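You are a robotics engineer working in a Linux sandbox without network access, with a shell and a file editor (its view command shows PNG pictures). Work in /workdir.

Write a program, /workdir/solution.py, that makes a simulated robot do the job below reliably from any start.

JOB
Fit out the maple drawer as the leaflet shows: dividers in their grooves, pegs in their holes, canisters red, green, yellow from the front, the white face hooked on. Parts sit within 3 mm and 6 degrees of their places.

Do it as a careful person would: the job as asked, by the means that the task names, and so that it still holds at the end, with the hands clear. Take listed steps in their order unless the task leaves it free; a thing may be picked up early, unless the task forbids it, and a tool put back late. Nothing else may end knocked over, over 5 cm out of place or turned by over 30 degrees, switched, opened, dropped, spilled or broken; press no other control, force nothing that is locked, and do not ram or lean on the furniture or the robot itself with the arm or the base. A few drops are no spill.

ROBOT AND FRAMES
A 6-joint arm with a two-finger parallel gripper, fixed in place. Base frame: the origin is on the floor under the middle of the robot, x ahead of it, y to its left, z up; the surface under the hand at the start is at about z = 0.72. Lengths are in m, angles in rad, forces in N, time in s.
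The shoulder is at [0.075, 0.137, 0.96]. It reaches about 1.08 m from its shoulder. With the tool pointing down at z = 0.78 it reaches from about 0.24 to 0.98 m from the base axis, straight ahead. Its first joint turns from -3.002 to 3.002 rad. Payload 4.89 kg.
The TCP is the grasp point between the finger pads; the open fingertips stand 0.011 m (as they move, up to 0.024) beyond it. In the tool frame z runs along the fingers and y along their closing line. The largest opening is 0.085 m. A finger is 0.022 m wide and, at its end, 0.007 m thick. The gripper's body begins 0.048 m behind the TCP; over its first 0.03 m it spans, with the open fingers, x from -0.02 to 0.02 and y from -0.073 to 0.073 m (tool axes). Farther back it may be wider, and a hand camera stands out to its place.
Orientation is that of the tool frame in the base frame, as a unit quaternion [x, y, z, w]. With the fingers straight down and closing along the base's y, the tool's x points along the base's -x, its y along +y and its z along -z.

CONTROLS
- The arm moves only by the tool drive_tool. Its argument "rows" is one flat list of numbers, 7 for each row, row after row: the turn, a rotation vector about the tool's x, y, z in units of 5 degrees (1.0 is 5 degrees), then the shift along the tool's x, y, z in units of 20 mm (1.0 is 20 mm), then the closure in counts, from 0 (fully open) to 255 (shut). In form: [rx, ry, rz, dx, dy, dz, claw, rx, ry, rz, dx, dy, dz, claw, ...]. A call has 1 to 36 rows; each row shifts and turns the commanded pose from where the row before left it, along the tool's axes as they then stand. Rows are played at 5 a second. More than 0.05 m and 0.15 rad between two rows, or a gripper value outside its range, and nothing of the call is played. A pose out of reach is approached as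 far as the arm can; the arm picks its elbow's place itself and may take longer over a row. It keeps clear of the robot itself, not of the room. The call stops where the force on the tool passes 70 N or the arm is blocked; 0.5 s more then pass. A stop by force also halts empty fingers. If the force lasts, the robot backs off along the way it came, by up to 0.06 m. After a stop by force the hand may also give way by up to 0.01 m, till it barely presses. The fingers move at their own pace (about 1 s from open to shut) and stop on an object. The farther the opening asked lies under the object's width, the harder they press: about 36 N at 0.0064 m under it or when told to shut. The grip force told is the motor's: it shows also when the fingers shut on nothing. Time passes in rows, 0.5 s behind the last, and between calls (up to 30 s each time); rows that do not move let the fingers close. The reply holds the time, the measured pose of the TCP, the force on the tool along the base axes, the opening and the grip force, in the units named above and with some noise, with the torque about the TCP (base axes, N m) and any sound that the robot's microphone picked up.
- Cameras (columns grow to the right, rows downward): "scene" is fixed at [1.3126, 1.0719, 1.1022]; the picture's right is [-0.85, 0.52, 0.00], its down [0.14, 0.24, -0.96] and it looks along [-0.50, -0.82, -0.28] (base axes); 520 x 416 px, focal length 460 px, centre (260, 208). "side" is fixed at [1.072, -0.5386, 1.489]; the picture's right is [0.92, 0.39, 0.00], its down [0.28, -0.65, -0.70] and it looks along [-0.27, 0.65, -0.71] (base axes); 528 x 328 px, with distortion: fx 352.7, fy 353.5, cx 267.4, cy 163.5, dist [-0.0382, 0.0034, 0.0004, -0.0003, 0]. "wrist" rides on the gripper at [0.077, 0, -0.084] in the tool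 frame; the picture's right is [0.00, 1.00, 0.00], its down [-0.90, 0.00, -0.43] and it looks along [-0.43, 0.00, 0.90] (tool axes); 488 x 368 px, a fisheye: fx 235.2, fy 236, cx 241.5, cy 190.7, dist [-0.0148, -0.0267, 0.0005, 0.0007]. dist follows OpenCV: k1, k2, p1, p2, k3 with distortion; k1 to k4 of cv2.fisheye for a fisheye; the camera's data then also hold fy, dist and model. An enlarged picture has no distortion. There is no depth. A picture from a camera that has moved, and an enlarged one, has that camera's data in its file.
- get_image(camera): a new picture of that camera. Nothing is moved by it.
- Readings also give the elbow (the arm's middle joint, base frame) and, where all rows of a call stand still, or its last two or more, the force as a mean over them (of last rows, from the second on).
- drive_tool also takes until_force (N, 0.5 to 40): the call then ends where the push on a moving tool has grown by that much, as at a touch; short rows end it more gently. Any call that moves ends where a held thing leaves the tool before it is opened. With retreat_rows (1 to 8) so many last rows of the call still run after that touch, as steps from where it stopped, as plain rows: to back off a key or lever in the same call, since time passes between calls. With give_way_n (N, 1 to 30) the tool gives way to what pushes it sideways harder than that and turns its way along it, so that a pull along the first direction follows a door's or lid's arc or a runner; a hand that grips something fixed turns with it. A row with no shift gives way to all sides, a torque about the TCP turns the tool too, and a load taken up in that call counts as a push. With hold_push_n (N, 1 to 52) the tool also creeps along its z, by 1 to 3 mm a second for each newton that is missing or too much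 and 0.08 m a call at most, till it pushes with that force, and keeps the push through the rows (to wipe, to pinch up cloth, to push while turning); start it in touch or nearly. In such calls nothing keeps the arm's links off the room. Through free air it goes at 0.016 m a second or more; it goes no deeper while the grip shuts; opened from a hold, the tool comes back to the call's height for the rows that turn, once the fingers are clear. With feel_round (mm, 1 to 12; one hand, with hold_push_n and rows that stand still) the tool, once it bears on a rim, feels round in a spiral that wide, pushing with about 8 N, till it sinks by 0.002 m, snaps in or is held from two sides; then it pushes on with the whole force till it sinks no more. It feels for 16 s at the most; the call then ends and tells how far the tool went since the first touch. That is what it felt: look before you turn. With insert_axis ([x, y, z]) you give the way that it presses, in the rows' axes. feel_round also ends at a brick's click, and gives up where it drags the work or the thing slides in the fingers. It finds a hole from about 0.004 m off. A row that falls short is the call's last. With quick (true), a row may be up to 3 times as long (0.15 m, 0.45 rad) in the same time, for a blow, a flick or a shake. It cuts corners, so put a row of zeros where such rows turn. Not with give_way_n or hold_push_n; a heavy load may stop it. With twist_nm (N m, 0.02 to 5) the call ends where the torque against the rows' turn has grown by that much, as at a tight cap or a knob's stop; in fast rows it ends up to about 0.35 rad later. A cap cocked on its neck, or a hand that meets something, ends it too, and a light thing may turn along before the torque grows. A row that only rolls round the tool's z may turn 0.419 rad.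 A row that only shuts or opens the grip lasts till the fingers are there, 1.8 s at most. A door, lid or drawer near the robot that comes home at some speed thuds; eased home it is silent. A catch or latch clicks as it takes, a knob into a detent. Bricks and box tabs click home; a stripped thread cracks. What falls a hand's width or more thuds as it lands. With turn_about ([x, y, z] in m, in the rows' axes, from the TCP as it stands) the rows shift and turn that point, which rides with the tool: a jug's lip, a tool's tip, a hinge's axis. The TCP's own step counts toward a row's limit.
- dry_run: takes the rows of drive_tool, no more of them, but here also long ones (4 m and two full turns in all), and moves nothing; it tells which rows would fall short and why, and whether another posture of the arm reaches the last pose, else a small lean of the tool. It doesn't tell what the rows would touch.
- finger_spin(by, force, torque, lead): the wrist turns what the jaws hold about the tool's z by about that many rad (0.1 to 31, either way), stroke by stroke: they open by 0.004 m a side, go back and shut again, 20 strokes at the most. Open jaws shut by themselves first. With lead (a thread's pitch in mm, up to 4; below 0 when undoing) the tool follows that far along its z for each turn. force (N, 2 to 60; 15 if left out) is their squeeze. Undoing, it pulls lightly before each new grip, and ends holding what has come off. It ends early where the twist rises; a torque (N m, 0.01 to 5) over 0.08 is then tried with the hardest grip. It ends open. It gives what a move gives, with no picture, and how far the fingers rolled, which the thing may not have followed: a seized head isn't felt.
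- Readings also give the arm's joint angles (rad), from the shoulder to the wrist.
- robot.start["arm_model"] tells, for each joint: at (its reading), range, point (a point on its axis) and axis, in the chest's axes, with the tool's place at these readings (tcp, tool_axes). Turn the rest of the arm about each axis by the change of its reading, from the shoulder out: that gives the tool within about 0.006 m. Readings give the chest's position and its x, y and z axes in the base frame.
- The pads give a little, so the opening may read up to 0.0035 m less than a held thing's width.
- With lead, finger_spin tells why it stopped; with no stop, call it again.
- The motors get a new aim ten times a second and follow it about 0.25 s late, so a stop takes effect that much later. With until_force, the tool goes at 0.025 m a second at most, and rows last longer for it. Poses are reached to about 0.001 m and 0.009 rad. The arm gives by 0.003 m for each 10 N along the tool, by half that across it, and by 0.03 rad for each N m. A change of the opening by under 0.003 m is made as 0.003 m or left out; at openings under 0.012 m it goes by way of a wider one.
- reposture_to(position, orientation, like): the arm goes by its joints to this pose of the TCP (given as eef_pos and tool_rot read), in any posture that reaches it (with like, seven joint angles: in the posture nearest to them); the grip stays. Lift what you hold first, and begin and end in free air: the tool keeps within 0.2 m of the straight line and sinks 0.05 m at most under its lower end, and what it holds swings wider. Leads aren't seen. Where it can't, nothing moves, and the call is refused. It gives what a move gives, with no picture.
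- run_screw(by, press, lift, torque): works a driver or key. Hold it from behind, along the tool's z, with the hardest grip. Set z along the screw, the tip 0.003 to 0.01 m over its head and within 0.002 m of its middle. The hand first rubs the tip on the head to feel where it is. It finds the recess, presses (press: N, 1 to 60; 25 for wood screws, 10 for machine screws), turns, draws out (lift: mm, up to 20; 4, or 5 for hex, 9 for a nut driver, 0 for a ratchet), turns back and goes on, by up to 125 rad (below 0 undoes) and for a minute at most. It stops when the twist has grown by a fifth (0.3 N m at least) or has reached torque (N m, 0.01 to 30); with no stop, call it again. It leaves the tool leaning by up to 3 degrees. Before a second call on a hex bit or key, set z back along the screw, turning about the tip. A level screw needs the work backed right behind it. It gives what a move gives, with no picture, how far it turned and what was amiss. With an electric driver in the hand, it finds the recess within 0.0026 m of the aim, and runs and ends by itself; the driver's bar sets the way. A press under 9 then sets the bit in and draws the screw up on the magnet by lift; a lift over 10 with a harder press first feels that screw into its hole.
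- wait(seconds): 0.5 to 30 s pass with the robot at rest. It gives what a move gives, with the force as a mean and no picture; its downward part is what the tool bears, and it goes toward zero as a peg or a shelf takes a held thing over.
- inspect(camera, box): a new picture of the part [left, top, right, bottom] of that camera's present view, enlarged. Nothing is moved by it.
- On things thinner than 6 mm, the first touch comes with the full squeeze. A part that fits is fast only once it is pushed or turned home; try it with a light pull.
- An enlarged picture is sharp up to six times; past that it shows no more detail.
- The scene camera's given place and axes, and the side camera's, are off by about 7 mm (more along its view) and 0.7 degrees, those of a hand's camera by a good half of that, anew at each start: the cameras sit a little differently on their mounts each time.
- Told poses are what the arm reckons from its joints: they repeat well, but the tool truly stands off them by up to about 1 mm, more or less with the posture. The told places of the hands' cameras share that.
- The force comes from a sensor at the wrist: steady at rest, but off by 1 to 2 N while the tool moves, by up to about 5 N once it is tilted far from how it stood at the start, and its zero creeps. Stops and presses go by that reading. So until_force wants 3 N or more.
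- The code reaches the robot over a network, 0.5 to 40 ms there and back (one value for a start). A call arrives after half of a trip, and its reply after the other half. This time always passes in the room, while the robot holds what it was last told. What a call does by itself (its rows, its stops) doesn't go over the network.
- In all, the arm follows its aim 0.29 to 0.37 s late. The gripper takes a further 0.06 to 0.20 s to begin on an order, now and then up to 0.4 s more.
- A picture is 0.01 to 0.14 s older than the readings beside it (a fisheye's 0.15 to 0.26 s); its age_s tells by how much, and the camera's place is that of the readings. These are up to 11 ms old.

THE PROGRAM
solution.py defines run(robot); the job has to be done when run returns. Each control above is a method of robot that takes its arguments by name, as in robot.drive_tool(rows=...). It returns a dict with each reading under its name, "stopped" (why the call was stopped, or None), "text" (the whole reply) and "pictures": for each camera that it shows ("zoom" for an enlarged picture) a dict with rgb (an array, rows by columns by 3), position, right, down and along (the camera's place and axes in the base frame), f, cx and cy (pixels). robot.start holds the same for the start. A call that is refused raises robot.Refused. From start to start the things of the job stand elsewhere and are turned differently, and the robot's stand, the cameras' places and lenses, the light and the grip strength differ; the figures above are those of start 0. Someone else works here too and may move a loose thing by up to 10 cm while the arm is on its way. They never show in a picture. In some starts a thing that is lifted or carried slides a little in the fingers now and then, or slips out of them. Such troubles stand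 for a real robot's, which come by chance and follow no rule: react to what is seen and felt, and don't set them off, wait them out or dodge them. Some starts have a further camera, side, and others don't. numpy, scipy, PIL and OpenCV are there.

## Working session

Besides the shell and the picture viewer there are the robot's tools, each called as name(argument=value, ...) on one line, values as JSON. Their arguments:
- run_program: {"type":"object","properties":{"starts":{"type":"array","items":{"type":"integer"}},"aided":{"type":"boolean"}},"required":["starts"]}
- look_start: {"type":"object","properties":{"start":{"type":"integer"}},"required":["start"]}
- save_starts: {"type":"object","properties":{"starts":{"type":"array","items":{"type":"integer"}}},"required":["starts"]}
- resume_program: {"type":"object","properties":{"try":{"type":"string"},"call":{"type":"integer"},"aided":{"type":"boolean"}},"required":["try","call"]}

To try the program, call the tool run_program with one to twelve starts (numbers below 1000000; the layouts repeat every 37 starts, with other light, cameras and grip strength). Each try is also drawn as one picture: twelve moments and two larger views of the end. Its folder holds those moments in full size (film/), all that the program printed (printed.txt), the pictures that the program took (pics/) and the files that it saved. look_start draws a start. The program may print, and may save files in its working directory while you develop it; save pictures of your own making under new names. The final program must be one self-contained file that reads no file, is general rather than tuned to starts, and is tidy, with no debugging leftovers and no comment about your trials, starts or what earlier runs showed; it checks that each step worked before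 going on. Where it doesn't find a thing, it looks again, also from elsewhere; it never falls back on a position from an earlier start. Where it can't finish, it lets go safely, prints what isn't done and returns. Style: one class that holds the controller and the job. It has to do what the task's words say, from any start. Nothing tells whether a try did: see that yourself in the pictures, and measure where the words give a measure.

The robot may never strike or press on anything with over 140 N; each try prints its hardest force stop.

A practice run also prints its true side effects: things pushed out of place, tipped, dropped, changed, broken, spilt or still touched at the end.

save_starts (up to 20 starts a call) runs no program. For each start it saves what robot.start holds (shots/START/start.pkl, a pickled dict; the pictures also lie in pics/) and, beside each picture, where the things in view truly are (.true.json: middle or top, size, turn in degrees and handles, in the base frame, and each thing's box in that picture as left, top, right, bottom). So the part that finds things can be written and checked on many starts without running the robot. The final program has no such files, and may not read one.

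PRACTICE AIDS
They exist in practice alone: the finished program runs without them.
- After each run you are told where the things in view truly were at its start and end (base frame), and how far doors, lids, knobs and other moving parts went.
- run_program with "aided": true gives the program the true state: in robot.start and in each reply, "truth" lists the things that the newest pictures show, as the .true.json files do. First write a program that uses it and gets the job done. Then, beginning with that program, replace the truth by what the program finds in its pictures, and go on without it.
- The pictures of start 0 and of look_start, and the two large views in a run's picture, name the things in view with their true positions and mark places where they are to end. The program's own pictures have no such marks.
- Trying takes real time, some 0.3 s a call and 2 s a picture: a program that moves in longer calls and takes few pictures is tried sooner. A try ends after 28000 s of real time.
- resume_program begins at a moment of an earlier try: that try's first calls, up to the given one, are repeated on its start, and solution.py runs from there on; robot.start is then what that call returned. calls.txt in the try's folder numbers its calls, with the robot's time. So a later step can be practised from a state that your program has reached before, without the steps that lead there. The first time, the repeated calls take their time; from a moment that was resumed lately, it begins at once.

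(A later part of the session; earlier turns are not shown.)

```bash
cd /workdir && ls && wc -l src/*.py && cat src/a_geometry.py
```

```text
build.py
dev.py
devlib.py
dl.sh
dr_all.py
drawers.pkl
efit.py
f2.py
f3.py
f4.py
fit_drawer.py
fit_rest.py
lay.py
lg.sh
lib0.py
mkD.sh
mont.py
ov.py
pics
plan1.py
plan2.py
planD.py
plan_test.py
reach.py
runs
shots
solution.py
src
src_v1
src_v2
src_v3
src_v4
st.py
start0
t1.py
t10.py
t11.py
t12.py
t13.py
t14.py
t15.py
t16.py
t17.py
t18.py
t19.py
t2.py
t20.py
t21.py
t3.py
t4.py
t5.py
t6.py
t7.py
t8.py
t9.py
tab.py
tab2.py
view
   687 src/a_geometry.py
  1089 src/b_class.py
    87 src/z_dev.py
  1863 total
"""Fits out the maple drawer: dividers, pegs, canisters and the white face.

Lengths are in mm and angles in degrees, except where the robot is spoken to.
A pose is a 4 x 4 matrix. A thing's own frame lies in the middle of its foot,
with x along its length and z up.
"""
from functools import partial
from itertools import islice, product
from types import SimpleNamespace

import cv2
import numpy as np
from scipy.optimize import least_squares
from scipy.spatial import ConvexHull
from scipy.spatial.transform import Rotation

inv = np.linalg.inv

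TABLE = 720.0
DOWN = np.diag([-1.0, 1.0, -1.0, 1.0])

# The drawer. Its x points to the front and its y to the peg board.
RIM, FLOOR, BOARD = 78.0, 8.0, 20.0
LONG_GROOVES = (-92.65, -26.55, 36.35)
SHORT_GROOVES = (-34.0, 34.0)
HOLES = tuple(product((-62.0, 0.0, 62.0), (123.0, 69.0)))
HOOKS = (-122.0, 122.0)
CANISTER_PLACES = {"red": 66.0, "green": 0.0, "yellow": -66.0}

# By how much a thing's likeness to its colour exceeds that of the table or the drawer: unsure, and sure.
EXCESS = {"walnut": (0.015, 0.06), "red": (0.1, 0.3), "green": (0.06, 0.16), "yellow": (0.08, 0.22),
          "white": (0.06, 0.2)}


def frame(x=0.0, y=0.0, z=0.0, yaw=0.0, pitch=0.0, roll=0.0):
    pose = np.eye(4)
    pose[:3, :3] = Rotation.from_euler("ZYX", [yaw, pitch, roll], degrees=True).as_matrix()
    pose[:3, 3] = x, y, z
    return pose


def rigid(position, axes):
    pose = np.eye(4)
    pose[:3, :3] = Rotation.from_matrix(axes).as_matrix()
    pose[:3, 3] = position
    return pose


def twist(change):
    """The pose of a shift and a rotation vector in rad."""
    return rigid(change[:3], Rotation.from_rotvec(change[3:]).as_matrix())


def shifted(pose, x=0.0, y=0.0, z=0.0):
    """The pose moved along the base axes."""
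    return frame(x, y, z) @ pose


def carried(pose, points):
    return np.asarray(points, float) @ pose[:3, :3].T + pose[:3, 3]


def heading(pose):
    return float(np.degrees(np.arctan2(pose[1, 0], pose[0, 0])))


def levelled(pose):
    return frame(*pose[:3, 3], yaw=heading(pose))


def apart(one, other):
    """Distance and angle between two poses."""
    turn = Rotation.from_matrix(one[:3, :3].T @ other[:3, :3]).magnitude()
    return float(np.linalg.norm(one[:3, 3] - other[:3, 3])), float(np.degrees(turn))


def between(start, end, count):
    """So many evenly spaced poses after the start, the last of them the end."""
    turn = Rotation.from_matrix(start[:3, :3].T @ end[:3, :3]).as_rotvec()
    return [rigid((1 - share) * start[:3, 3] + share * end[:3, 3],
                  start[:3, :3] @ Rotation.from_rotvec(share * turn).as_matrix())
            for share in np.arange(1, count + 1) / count]


def ramp(value, low, high):
    return np.clip((value - low) / (high - low), 0.0, 1.0)


def chain(points, closed=False):
    points = [np.array(point, float) for point in points]
    return list(zip(points, points[1:] + points[:closed]))


def rectangle(x0, x1, y0, y1, z):
    return chain([(x0, y0, z), (x1, y0, z), (x1, y1, z), (x0, y1, z)], closed=True)


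def ring(x, y, z, radius, count=12):
    return [(x + radius * np.cos(angle), y + radius * np.sin(angle), z)
            for angle in np.arange(count) * 2 * np.pi / count]


def lattice(*ranges):
    return list(product(*(np.linspace(*span) for span in ranges)))


def corners(box):
    return list(product(*zip(*box)))


def shape(colour, borders=(), creases=(), cloud=(), boxes=(), marks=None, patches=(), moat=(), telltales=()):
    """The model of a thing.

    borders: edges that have the thing's colour to their left, seen from above.
    creases: edges about whose sides nothing is known.
    cloud:   points whose convex hull gives the silhouette.
    boxes:   solid parts, which hide what lies behind them.
    marks:   level edges by which it is searched for; the borders if left out.
    patches, moat: points that have its colour, and points that don't.
    telltales: edges that tell which way up it is.
    """
    def array(items, *form):
        return np.array(list(items), float).reshape(-1, *form)

    return SimpleNamespace(
        colour=colour, borders=array(borders, 2, 3), creases=array(creases, 2, 3),
        cloud=array(cloud, 3), boxes=array(boxes, 2, 3),
        marks=array(borders if marks is None else marks, 2, 3),
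        patches=array(patches, 3), moat=array(moat, 3), telltales=array(telltales, 2, 3))


def middle_of(model):
    return (model.cloud.min(0) + model.cloud.max(0)) / 2


def drawer_shape():
    half = 4.6

    def groove(at, wall, depth, along):
        ends = [(wall, at - along), (wall + depth, at - along), (wall + depth, at + along), (wall, at + along)]
        return [(x, y, RIM) for x, y in ends]

    back = [point for y in LONG_GROOVES[::-1] for point in groove(y, -100, -4, -half)]
    side = [(x, y, z) for at in SHORT_GROOVES for y, x, z in groove(at, -150, -4, half)]
    front = [point for y in LONG_GROOVES for point in groove(y, 100, 4, half)]
    outer = [(112, -133), (112, -162), (-112, -162), (-112, 162), (112, 162), (112, 133), (100, 133),
             (100, 150), (-100, 150)]
    frame_top = [(x, y, RIM) for x, y in outer] + back + [(-100, -150, RIM)] + side
    frame_top += [(100, -150, RIM), (100, -133, RIM)]
    front_top = [(112, 111, RIM), (112, -111, RIM), (100, -111, RIM)] + front + [(100, 111, RIM)]
    holes = [edge for x, y in HOLES for edge in chain(ring(x, y, BOARD, 4.35)[::-1], closed=True)]
    creases = [((-100, 41.9, BOARD), (100, 41.9, BOARD))]
    for sign in (-half, half):
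        creases += [((x, y + sign, RIM), (x, y + sign, FLOOR)) for x in (-100, 100) for y in LONG_GROOVES]
        creases += [((x + sign, -150, RIM), (x + sign, -150, FLOOR)) for x in SHORT_GROOVES]
    boxes = [((-112, -162, 0), (-104, 162, RIM)), ((104, -111, 0), (112, 111, RIM)),
             ((104, -162, 0), (112, 162, RIM - 6)), ((-112, -162, 0), (112, -154, RIM)),
             ((-112, 150, 0), (112, 162, RIM)), ((-112, 41.9, 0), (112, 162, BOARD))]
    cuts = [-150] + [y + sign for y in LONG_GROOVES for sign in (-half, half)] + [150]
    for low, high in zip(cuts[::2], cuts[1::2]):
        boxes += [((-112, low, 0), (-100, high, RIM)), ((100, max(low, -111), 0), (112, min(high, 111), RIM))]
    cuts = [-112] + [x + sign for x in SHORT_GROOVES for sign in (-half, half)] + [112]
    boxes += [((low, -162, 0), (high, -150, RIM)) for low, high in zip(cuts[::2], cuts[1::2])]
    rim = rectangle(-112, 112, -162, 162, RIM) + rectangle(-100, 100, -150, 150, RIM)
    return shape("maple", borders=chain(frame_top[::-1], True) + chain(front_top[::-1], True) + holes,
                 creases=creases, boxes=boxes, marks=rim + holes,
                 patches=lattice((-106, 106, 2), (-156, 156, 9), (RIM, RIM, 1)))


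def divider_shape(length, notches):
    """A notch is given by its x and the z of the edge that it is cut into."""
    box = ((-length / 2, -4, 0), (length / 2, 4, 45))
    cuts = [((x + side, -4, z), (x + side, 4, z)) for x, z in notches for side in (-4.6, 4.6)]
    rims = [edge for (x, z), y in product(notches, (-4, 4))
            for edge in chain([(x - 4.6, y, z), (x - 4.6, y, 22.5), (x + 4.6, y, 22.5), (x + 4.6, y, z)])]
    ends = [((x, -4, 45), (x, 4, 45)) for x in (-length / 2, length / 2)]
    return shape("walnut", creases=[cut for cut in cuts if cut[0][2]] + ends, cloud=corners(box), boxes=[box],
                 telltales=cuts + rims,
                 marks=rectangle(-length / 2, length / 2, -4, 4, 45),
                 patches=lattice((4 - length / 2, length / 2 - 4, 12), (0, 0, 1), (45, 45, 1)),
                 moat=lattice((-length / 2 - 8, length / 2 + 8, 2), (-2, 2, 2), (45, 45, 1)))


def peg_shape():
    top = ring(0, 0, 66, 6.6, 16)
    return shape("walnut", creases=chain(top, closed=True), boxes=[((-4, -4, 11), (4, 4, 65))],
                 cloud=ring(0, 0, 11.2, 7.9, 32) + ring(0, 0, 63, 7.9, 32) + ring(0, 0, 66, 6.6, 32),
                 marks=chain(ring(0, 0, 66, 7.0, 12), closed=True),
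                 telltales=chain(ring(0, 0, 0, 3.6), closed=True) + list(zip(ring(0, 0, 1, 4), ring(0, 0, 10, 4))),
                 patches=ring(0, 0, 66, 4, 4) + [(0, 0, 30), (0, 0, 48)])


def rounded(box, radius):
    """Points that span a box with rounded edges."""
    ball = [point for lift in np.radians((-90, -60, -30, 0, 30, 60, 90))
            for point in ring(0, 0, radius * np.sin(lift), radius * np.cos(lift))]
    return [np.add(corner, point) for corner in corners(np.add(box, [[radius], [-radius]])) for point in ball]


def canister_shape(colour):
    lid, tin = ((-32, -26, 54), (32, 26, 68)), ((-31.4, -25.4, 0), (31.4, 25.4, 56))
    return shape(colour, cloud=rounded(lid, 4) + rounded(tin, 5.5),
                 boxes=[((-30, -24, 2), (30, 24, 66))], marks=rectangle(-31, 31, -25, 25, 67),
                 telltales=rectangle(-32, 32, -26, 26, 54) + rectangle(-32, 32, -26, 26, 52.2),
                 patches=lattice((-27, 27, 3), (-21, 21, 3), (68, 68, 1)) + lattice((-24, 24, 2), (-18, 18, 2), (8, 8, 1)))


def face_shape():
    """The hooks are on its -y side and the handle is on the other."""
    board = ((-170, -9, 0), (170, 9, 90))
    hooks = [edge for x in HOOKS
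             for edge in chain([(x - 10, -9, 72.5), (x - 10, -25.5, 72.5), (x + 10, -25.5, 72.5), (x + 10, -9, 72.5)])]
    top = rectangle(-170, 170, -9, 9, 90)
    bar = [((-50, y, z), (50, y, z)) for y, z, _ in ring(29.5, 45, 0, 4, 4)]
    tabs = [edge for x in HOOKS
            for edge in chain([(x - 10, -25.5, 72.5), (x - 10, -25.5, 60), (x + 10, -25.5, 60), (x + 10, -25.5, 72.5)])]
    fittings = [((x - 10, -25.5, 60), (x + 10, -9, 72.5)) for x in HOOKS] + [((-50, 25.5, 41), (50, 33.5, 49))]
    fittings += [((x - 3, 9, 42), (x + 3, 26, 48)) for x in (-32, 32)]
    return shape("white", creases=top + hooks, cloud=corners(board), marks=top + hooks,
                 boxes=[board] + fittings, telltales=hooks + tabs + bar,
                 patches=lattice((-165, 165, 12), (-5, 5, 2), (90, 90, 1)),
                 moat=lattice((-178, 178, 2), (-5, 5, 3), (90, 90, 1)))


def leaflet_shape():
    """It leans back to its -x side and is wide along its y."""
    panel = [(-56.5, -210, 263), (96.5, -210, 2), (96.5, 210, 2), (-56.5, 210, 263)]
    return shape("white", borders=chain(panel, closed=True), marks=[panel[1:3], panel[::3]],
                 patches=[(x, y, z) for x, z in ((-52, 258), (92, 8)) for y in np.linspace(-203, 203, 8)],
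                 moat=[(x, y, z) for x, z in ((-52, 258), (92, 8)) for y in (-220, 220)])


def joined(members, *extra_marks):
    """One model to search for, of several (shape, pose) that stand together."""
    return shape(members[0][0].colour,
                 marks=[edge for model, pose in members for edge in carried(pose, model.marks)] + list(extra_marks),
                 patches=[point for model, pose in members for point in carried(pose, model.patches)],
                 moat=[point for model, pose in members for point in carried(pose, model.moat)])


def hand_boxes(opening):
    """The gripper's solid parts in the tool frame."""
    tip, inner = fingertip(opening), opening / 2
    boxes = [((-22, -75, -100), (22, 75, -44))]
    for near, far in (((-12, inner - 1.0, tip - 39), (12, inner + 17, tip + 1)),
                      ((-21, min(inner - 2.5, 20), -60), (21, 75, tip - 33))):
        boxes += [(near, far), ((near[0], -far[1], near[2]), (far[0], -near[1], far[2]))]
    return np.array(boxes, float)


def fingertip(opening):
    """How far the fingertips stand beyond the TCP."""
    return float(np.interp(opening, (16, 35, 52, 64, 85), (24, 23, 20.4, 17.6, 10.5)))


def hidden(eye, points, boxes):
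    """Which of the points lie behind one of the boxes."""
    rays = (points - eye)[:, None]
    rays = np.where(abs(rays) < 1e-9, 1e-9, rays)
    one, other = (boxes[:, 0] + 0.2 - eye) / rays, (boxes[:, 1] - 0.2 - eye) / rays
    enter, leave = np.minimum(one, other).max(2), np.maximum(one, other).min(2)
    return ((enter < leave) & (enter < 1) & (leave > 0)).any(1)


def pixels(view, points):
    """Where points of the camera's frame show in its picture."""
    return points[..., :2] / np.maximum(points[..., 2:], 1.0) * view.focal + view.centre


def sample(image, places):
    places = places.astype(np.float32)
    return cv2.remap(image, places[..., 0], places[..., 1], cv2.INTER_LINEAR, borderMode=cv2.BORDER_REPLICATE)


def likeness(colour, rgb):
    """A measure that is higher on a thing of that colour than on what is round it."""
    red, green, blue = np.moveaxis(rgb + 4.0, -1, 0)
    if colour == "walnut":
        return (np.log(red / green) - 0.3 * np.log(green / blue)) / 2
    if colour == "red":
        return (red - green) / (red + green)
    if colour == "green":
        return (green - red) / (red + green)
    if colour == "yellow":
        return (green - blue) / (green + blue)
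    return np.log(blue if colour == "white" else red + green) / 2


def coloured(colour, rgb):
    """How well each pixel has that colour, from 0 to 1."""
    warm, yellow = likeness("red", rgb), likeness("yellow", rgb)
    if colour == "walnut":
        return ramp(warm, 0.10, 0.17) * ramp(warm, 0.5, 0.4)
    if colour == "red":
        return ramp(warm, 0.30, 0.45)
    if colour == "green":
        return ramp(warm, -0.12, -0.22)
    if colour == "yellow":
        return ramp(yellow, 0.20, 0.32) * ramp(warm, 0.26, 0.18)
    bright = rgb.sum(-1) / np.median(rgb.sum(-1))
    if colour == "maple":
        return ramp(yellow, 0.02, 0.06) * ramp(bright, 0.9, 1.2)
    return ramp(abs(warm) + abs(yellow), 0.18, 0.10) * ramp(bright, 1.1, 1.4)


def scan(view, model, around, reach, turns, count=3):
    """The likeliest poses of an upright thing within reach of a pose, best first.

    The picture is redrawn from above at each height of the model; the model is
    then laid over it at every place and turn, first coarsely and then finely.
    """
    step, stride, bins = 1.25, 3, 8
    spacing = max(3.0, np.linalg.norm(np.diff(model.marks, axis=1), axis=2).sum() / 150)
    points, normals = [], []
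    for start, end in model.marks:
        length = np.linalg.norm(end - start)
        number = max(round(length / spacing), 3 if length > 6 else 1)
        points += [start + (end - start) * (k + 0.5) / number for k in range(number)]
        normals += [np.arctan2(*(end - start)[1::-1]) + np.pi / 2] * number
    groups = [np.array(points), model.patches, model.moat]
< truncated lines 384-477 >
...=places, pull=pull, offsets=offsets, width=width, scale=scale,
        trust=ramp(strength[each, best], 3.0, 15.0), sided=sided[owner],
        share=np.minimum(lengths[owner] / 5, 1.0) / np.sqrt(np.maximum(np.bincount(owner)[owner], 4) / 4))


def fit(views, model, pose, spread, reaches=(4, 2, 1, 0.5, 0.5), blockers=(), pivot=None, lens_spread=None):
    """Refines a pose till the model's edges lie on those of the pictures.

    spread tells how far it may be off (mm and degrees), in the pivot's frame.
    With lens_spread, the error of the camera's mount is found with it.
    """
    pivot = pose if pivot is None else pivot
    spread = np.r_[spread, (0,) * 6 if lens_spread is None else lens_spread] * np.tile([1, 1, 1] + [np.pi / 180] * 3, 2)
    stiffness = 1 / np.maximum(spread, 1e-7) ** 2
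    change, start, quality, found = np.zeros(12), inv(pivot) @ pose, 0.0, []
    for reach in reaches:
        pose, rows, found = pivot @ twist(change[:6]) @ start, [], []
        for view in views:
            view = SimpleNamespace(**{**vars(view), "camera": view.camera @ twist(change[6:])})
            hits = match(view, model, pose, reach, blockers)
            if hits is not None:
                pull = hits.pull @ (inv(view.camera) @ pivot)[:3, :3]
                lever = carried(inv(pivot) @ pose, hits.points) - change[:3]
                rows.append(np.c_[pull, np.cross(lever, pull), -hits.pull, -np.cross(hits.seen, hits.pull)])
                found.append(hits)
        if not found:
            return SimpleNamespace(pose=pose, lens=np.eye(4), quality=0.0, hits=[])
        rows = np.concatenate(rows)
        offsets, width, scale, trust, share, sided = (
            np.concatenate([getattr(hits, name) for hits in found])
            for name in ("offsets", "width", "scale", "trust", "share", "sided"))
        noise, step = np.hypot(0.4, 0.05 * scale), np.zeros(12)
        for slack in (1.0, 0.6, 0.4, 0.3, 0.25, 0.25):
            miss = offsets - rows @ step
            weights = trust * share / noise ** 2 / (1 + (miss / np.maximum(slack * width, noise)) ** 2) ** 2
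            step = np.linalg.solve(rows.T @ (rows * weights[:, None]) + np.diag(stiffness),
                                   rows.T @ (weights * offsets) - stiffness * change)
        change += step
        close = abs(offsets - rows @ step) < np.maximum(1.0, 0.3 * scale)
        quality = float((close * trust)[sided].mean()) if sided.any() else 0.0
    return SimpleNamespace(pose=pivot @ twist(change[:6]) @ start, lens=twist(change[6:]), quality=quality, hits=found)


def slide(views, model, pose, axis, span, blockers=()):
    """Moves a long thing along one of its axes till its ends agree with the pictures too."""
    def support(offset):
        moved = pose @ frame(*(offset * np.eye(3)[axis]))
        found = [hits for view in views if (hits := match(view, model, moved, pace, blockers)) is not None]
        score = sum((hits.trust * hits.share * np.exp(-(hits.offsets / hits.width) ** 2)).sum() for hits in found)
        return score / (sum(hits.share.sum() for hits in found) + 1.0) - 0.01 * abs(offset) / span

    pace = span / 12
    return pose @ frame(*(max(np.linspace(-span, span, 25), key=support) * np.eye(3)[axis]))


def render(view, solids):
    """For each pixel, the depth of the nearest of the (box, pose) pairs and a number for its side."""
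    size = view.image.shape[:2]
    flat = (np.indices(size)[::-1].reshape(2, -1).T - view.centre) / view.focal
    rays = np.c_[flat, np.ones(len(flat))].T.astype(np.float32)
    depth, sides = np.full(len(flat), 5000.0), np.full(len(flat), -1)
    for number, (box, pose) in enumerate(solids):
        local = (inv(pose) @ view.camera).astype(np.float32)
        ends = (np.array(box, np.float32) - local[:3, 3])[..., None] / (local[:3, :3] @ rays + 1e-9)
        entries = np.minimum(*ends)
        enter = entries.max(0)
        hit = (enter < np.maximum(*ends).min(0)) & (enter > 0) & (enter < depth)
        depth[hit], sides[hit] = enter[hit], 3 * number + entries[:, hit].argmax(0)
    return depth.reshape(size), sides.reshape(size)


def strange_colour(view, model, plain, others):
    """Votes from -1 to 1 on whether pixels have more of a thing's colour than the surface that should show there.

    There are none on the others, which may have that colour too.
    """
    hand = [(box, view.tool) for box in hand_boxes(view.opening)]
    depth, sides = render(view, plain + [(np.add(box, [[-2], [2]]), pose) for box, pose in others + hand])
    like, votes = cv2.GaussianBlur(likeness(model.colour, view.image), (0, 0), 1.0), np.zeros(depth.shape)
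    for side in np.unique(sides[(sides >= 0) & (sides < 3 * len(plain))]):
        surface = sides == side
        votes[surface] = 2 * ramp(like[surface] - np.percentile(like[surface], 40), *EXCESS[model.colour]) - 1
    return depth, votes


def skin(cloud, count, random):
    """Points spread evenly over a convex hull, and the outward normals there."""
    hull = ConvexHull(cloud)
    facets = cloud[hull.simplices]
    areas = np.linalg.norm(np.cross(facets[:, 1] - facets[:, 0], facets[:, 2] - facets[:, 0]), axis=1)
    drawn = random.choice(len(areas), 20 * count, p=areas / areas.sum())
    points = np.einsum("ni,nij->nj", random.dirichlet((1, 1, 1), len(drawn)), facets[drawn])
    chosen, distances = [], np.full(len(points), np.inf)
    for _ in range(count):
        chosen.append(distances.argmax())
        distances = np.minimum(distances, np.linalg.norm(points - points[chosen[-1]], axis=1))
    return points[chosen], hull.equations[drawn[chosen], :3]


def as_blockers(solids):
    return [(np.array([box], float), where) for box, where in solids]


def fit_freely(views, model, pose, blockers):
    """Fits a thing that may lie any way up."""
    extents, spread = np.ptp(model.cloud, axis=0), (8, 8, 8, 12, 12, 12)
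    reaches = (12, 8, 5, 3, 2) if extents.max() > 250 else (5, 3, 2)
    pose = fit(views, model, pose, spread, reaches, blockers, pivot=pose @ frame(*middle_of(model))).pose
    pose = slide(views, model, pose, extents.argmax(), extents.max() / 7, blockers)
    return fit(views, model, pose, spread, (2, 1.2, 0.7), blockers, pivot=pose @ frame(*middle_of(model)))


def right_way_up(views, model, pose, blockers):
    """Of the poses that give a thing about the same outline, the fit that shows its telltales."""
    centre, extents = frame(*middle_of(model)), np.ptp(model.cloud, axis=0)
    signs = shape(model.colour, creases=model.telltales, boxes=model.boxes)
    flips = [rigid((0, 0, 0), axes) for axes in Rotation.create_group("O").as_matrix()
             if abs(abs(axes) @ extents - extents).max() < 5]

    def support(found):
        seen = [match(view, signs, found.pose, 1.0, blockers) for view in views if len(signs.creases)]
        seen = [hits for hits in seen if hits is not None]
        shown = sum(((hits.trust - 0.4) * hits.share).sum() for hits in seen)
        return shown / (sum(hits.share.sum() for hits in seen) + 10) + found.quality + 0.04 * found.pose[2, 2]

    return max((fit(views, model, pose @ centre @ flip @ inv(centre), (3,) * 6, (2, 1.2, 0.7), blockers, pose @ centre)
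                for flip in flips), key=support)


def hunt(views, model, around, reach, plain, others, guesses):
    """The likeliest poses of a thing that may lie any way up within reach of a point, best first.

    Poses are drawn at random where the pictures show its colour, and are then
    shaken and sifted till their outlines take in the most votes. The best of
    them, and the guesses, are fitted to the edges.
    """
    random = np.random.default_rng(0)
    maps = [(view, *strange_colour(view, model, plain, others)) for view in views]
    middle, half = middle_of(model), np.ptp(model.cloud, axis=0) / 2
    points, normals = skin(model.cloud - middle, 160, random)
    levers = np.sqrt(half @ half - half ** 2)

    def votes_at(spots):
        for view, depth, votes in maps:
            seen = carried(inv(view.camera), spots)
            places = pixels(view, seen).round().astype(int)
            columns, rows = np.moveaxis(np.clip(places, 0, np.array(depth.shape[::-1]) - 1), -1, 0)
            shown = (columns == places[..., 0]) & (rows == places[..., 1]) & (seen[..., 2] < depth[rows, columns] + 3)
            yield view, votes[rows, columns] * shown

    def scores(centres, turns, number=None):
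        axes = turns.as_matrix().transpose(0, 2, 1)
        spots, total = centres[:, None] + points[:number] @ axes, 0.0
        for view, votes in votes_at(spots):
            toward = turns.inv().apply(view.camera[:3, 3] - centres)
            facing = np.maximum(toward @ normals[:number].T / np.linalg.norm(toward, axis=1, keepdims=True), 0)
            total += 4 * (votes * facing).mean(1) / len(maps)
        return total - 0.02 * np.maximum(TABLE - 2 - spots[..., 2].min(1), 0)

    spots = random.uniform((-reach, -reach, 2), (reach, reach, 130), (300000, 3)) + (*around[:2], TABLE)
    odds = np.maximum(sum(votes for _, votes in votes_at(spots)), 0) ** 4 + 1e-9
    centres, turns = random.choice(spots, 20000, p=odds / odds.sum()), Rotation.random(20000, random)
    keep = np.argsort(-scores(centres, turns, 40))[:800]
    centres, turns = centres[keep], turns[keep]
    best = scores(centres, turns)
    for step in np.geomspace(9, 1, 140):
        keep = np.argsort(-best)[:int(40 + 50 * step)]
        centres, turns, best = centres[keep], turns[keep], best[keep]
        shifts, spins = step * random.random((2, len(keep), 3)) ** 2 * random.choice((-1.5, 1.5), (2, len(keep), 3))
        moved, turned = centres + turns.apply(shifts * np.cbrt(half / 8)), turns * Rotation.from_rotvec(spins / levers)
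        tried = scores(moved, turned)
        better = (tried > best)[:, None]
        centres, best = np.where(better, moved, centres), np.maximum(tried, best)
        turns = Rotation.from_quat(np.where(better, turned.as_quat(), turns.as_quat()))
    poses, extents = [], np.einsum("nij,j,nkj->nik", turns.as_matrix(), half, turns.as_matrix())
    while len(poses) < 6 and best.max() > 0:
        first = best.argmax()
        poses.append(rigid(centres[first], turns[first].as_matrix()) @ frame(*-middle))
        best[np.linalg.norm(centres - centres[first], axis=1) + abs(extents - extents[first]).max((1, 2)) < 8] = 0
    fits = [fit_freely(views, model, pose, as_blockers(plain + others)) for pose in poses + guesses]
    best = scores(np.array([carried(found.pose, middle) for found in fits]),
                  Rotation.from_matrix([found.pose[:3, :3] for found in fits]))
    return sorted(((float(score * found.quality), found.pose) for score, found in zip(best, fits)),
                  key=lambda item: -item[0])


def beads(start, end, radius):
    """Spheres (x, y, z, radius) that fill a rod."""
    count = int(np.linalg.norm(np.subtract(end, start)) / (0.6 * radius)) + 2
    return np.c_[np.linspace(start, end, count), np.full(count, radius)]


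def moved_beads(pose, spheres):
    return np.c_[carried(pose, spheres[:, :3]), spheres[:, 3]]


def hand_beads(opening):
    tip, side = fingertip(opening), opening / 2
    rods = [((0, 0, -65), (0, 0, -90), 24), ((0, 0, -120), (0, 0, -242), 42),
            ((80, 0, -101), (80, 0, -101), 21), ((-42, 0, -102), (-42, 0, -102), 24)]
    for sign in (-1, 1):
        rods += [((x, sign * (side + 4), tip - 4), (x, sign * (side + 4), tip - 16), 4) for x in (-7, 0, 7)]
        rods += [((x, sign * (side + 7), tip - 22), (x, sign * (side + 7), tip - 40), 7) for x in (-5, 5)]
        rods += [((0, sign * (side + 12), tip - 52), (0, sign * 52, -80), 20)]
    tips = [(x, sign * (side + y), tip, 0) for x, sign, y in product((-11, 11), (-1, 1), (0, 7))]
    return np.concatenate([beads(*rod) for rod in rods] + [tips])


def box_beads(box):
    """Spheres that cover a box's faces."""
    low, high = np.array(box, float)
    points = np.array(lattice(*((a, b, int((b - a) / 12) + 2) for a, b in zip(low, high))))
    points = points[((points == low) | (points == high)).any(1)]
    return np.c_[points, np.zeros(len(points))]


def arm_beads(base, tool):
    """Spheres that fill the arm's links with the tool at a pose; None if it can't get there."""
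    upper, fore, offset, up = 425.0, 392.0, 133.5, np.array([0.0, 0.0, 1.0])
    wrist = tool[:3, 3] - 242 * tool[:3, 2] - base
    radius = np.hypot(*wrist[:2])
    if radius < offset + 40:
        return None
    swing = np.arctan2(wrist[1], wrist[0]) - np.arcsin(offset / radius)
    ahead, left = np.array([np.cos(swing), np.sin(swing), 0]), np.array([-np.sin(swing), np.cos(swing), 0])
    link = np.cross(tool[:3, 2], left)
    if np.linalg.norm(link) < 0.3:
        return None
    link /= np.linalg.norm(link)
    end = wrist - 100 * link - offset * left
    span = np.linalg.norm(end)
    if not 160 < span < upper + fore - 3 or link @ tool[:3, 0] > np.cos(np.radians(10)):
        return None
    rise = np.arctan2(end[2], end @ ahead) + np.arccos((upper ** 2 + span ** 2 - fore ** 2) / (2 * upper * span))
    elbow = upper * (np.cos(rise) * ahead + np.sin(rise) * up)
    rods = [(138 * left, elbow + 138 * left, 52), (elbow + 150 * left, elbow, 60), (elbow, end, 42),
            (end - 15 * left, end + offset * left, 45), (end + offset * left, wrist, 45)]
    return np.concatenate([beads(base + start, base + stop, size) for start, stop, size in rods])


def clearances(points, obstacles):
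    """How far each point is from the nearest of the (box, pose) pairs; below zero inside one."""
    boxes, poses = (np.array(column, float) for column in zip(*obstacles))
    local = (points - poses[:, None, :3, 3]) @ poses[:, :3, :3]
    x, y, z = np.moveaxis(np.maximum(boxes[:, :1] - local, local - boxes[:, 1:]), -1, 0)
    outside = np.sqrt(np.maximum(x, 0) ** 2 + np.maximum(y, 0) ** 2 + np.maximum(z, 0) ** 2)
    return (outside + np.minimum(np.maximum(np.maximum(x, y), z), 0)).min(0)


def gap(spheres, obstacles):
    """The least distance between spheres and (box, pose) pairs."""
    if not obstacles:
        return 1000.0
    return float((clearances(spheres[:, :3], obstacles) - spheres[:, 3]).min())


def grip_at(x, z, tilt=0.0, yaw=0.0):
    """A tool pose in a thing's frame; a positive tilt leans the wrist to the camera's side."""
    return frame(yaw=yaw) @ frame(x, 0, z, pitch=-tilt) @ DOWN


def hold(cost, grasp, opening, askew=np.eye(4)):
    """A way to take a part: the tool comes to grip in its frame, and has it at grasp once the fingers have squared it."""
    return SimpleNamespace(cost=cost, grip=askew @ grasp, grasp=grasp, opening=opening)


def slant(tool):
    """How far a tool is from pointing straight down."""
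    return float(np.degrees(np.arccos(np.clip(-tool[2, 2], -1, 1))))


def hover_over(tool):
    """From where the fingers go to a grip: back, and up as far as that keeps them either side of the part."""
    return tool @ frame(16 * tool[2, 0], 0, 16 * tool[2, 2] - 30)
```

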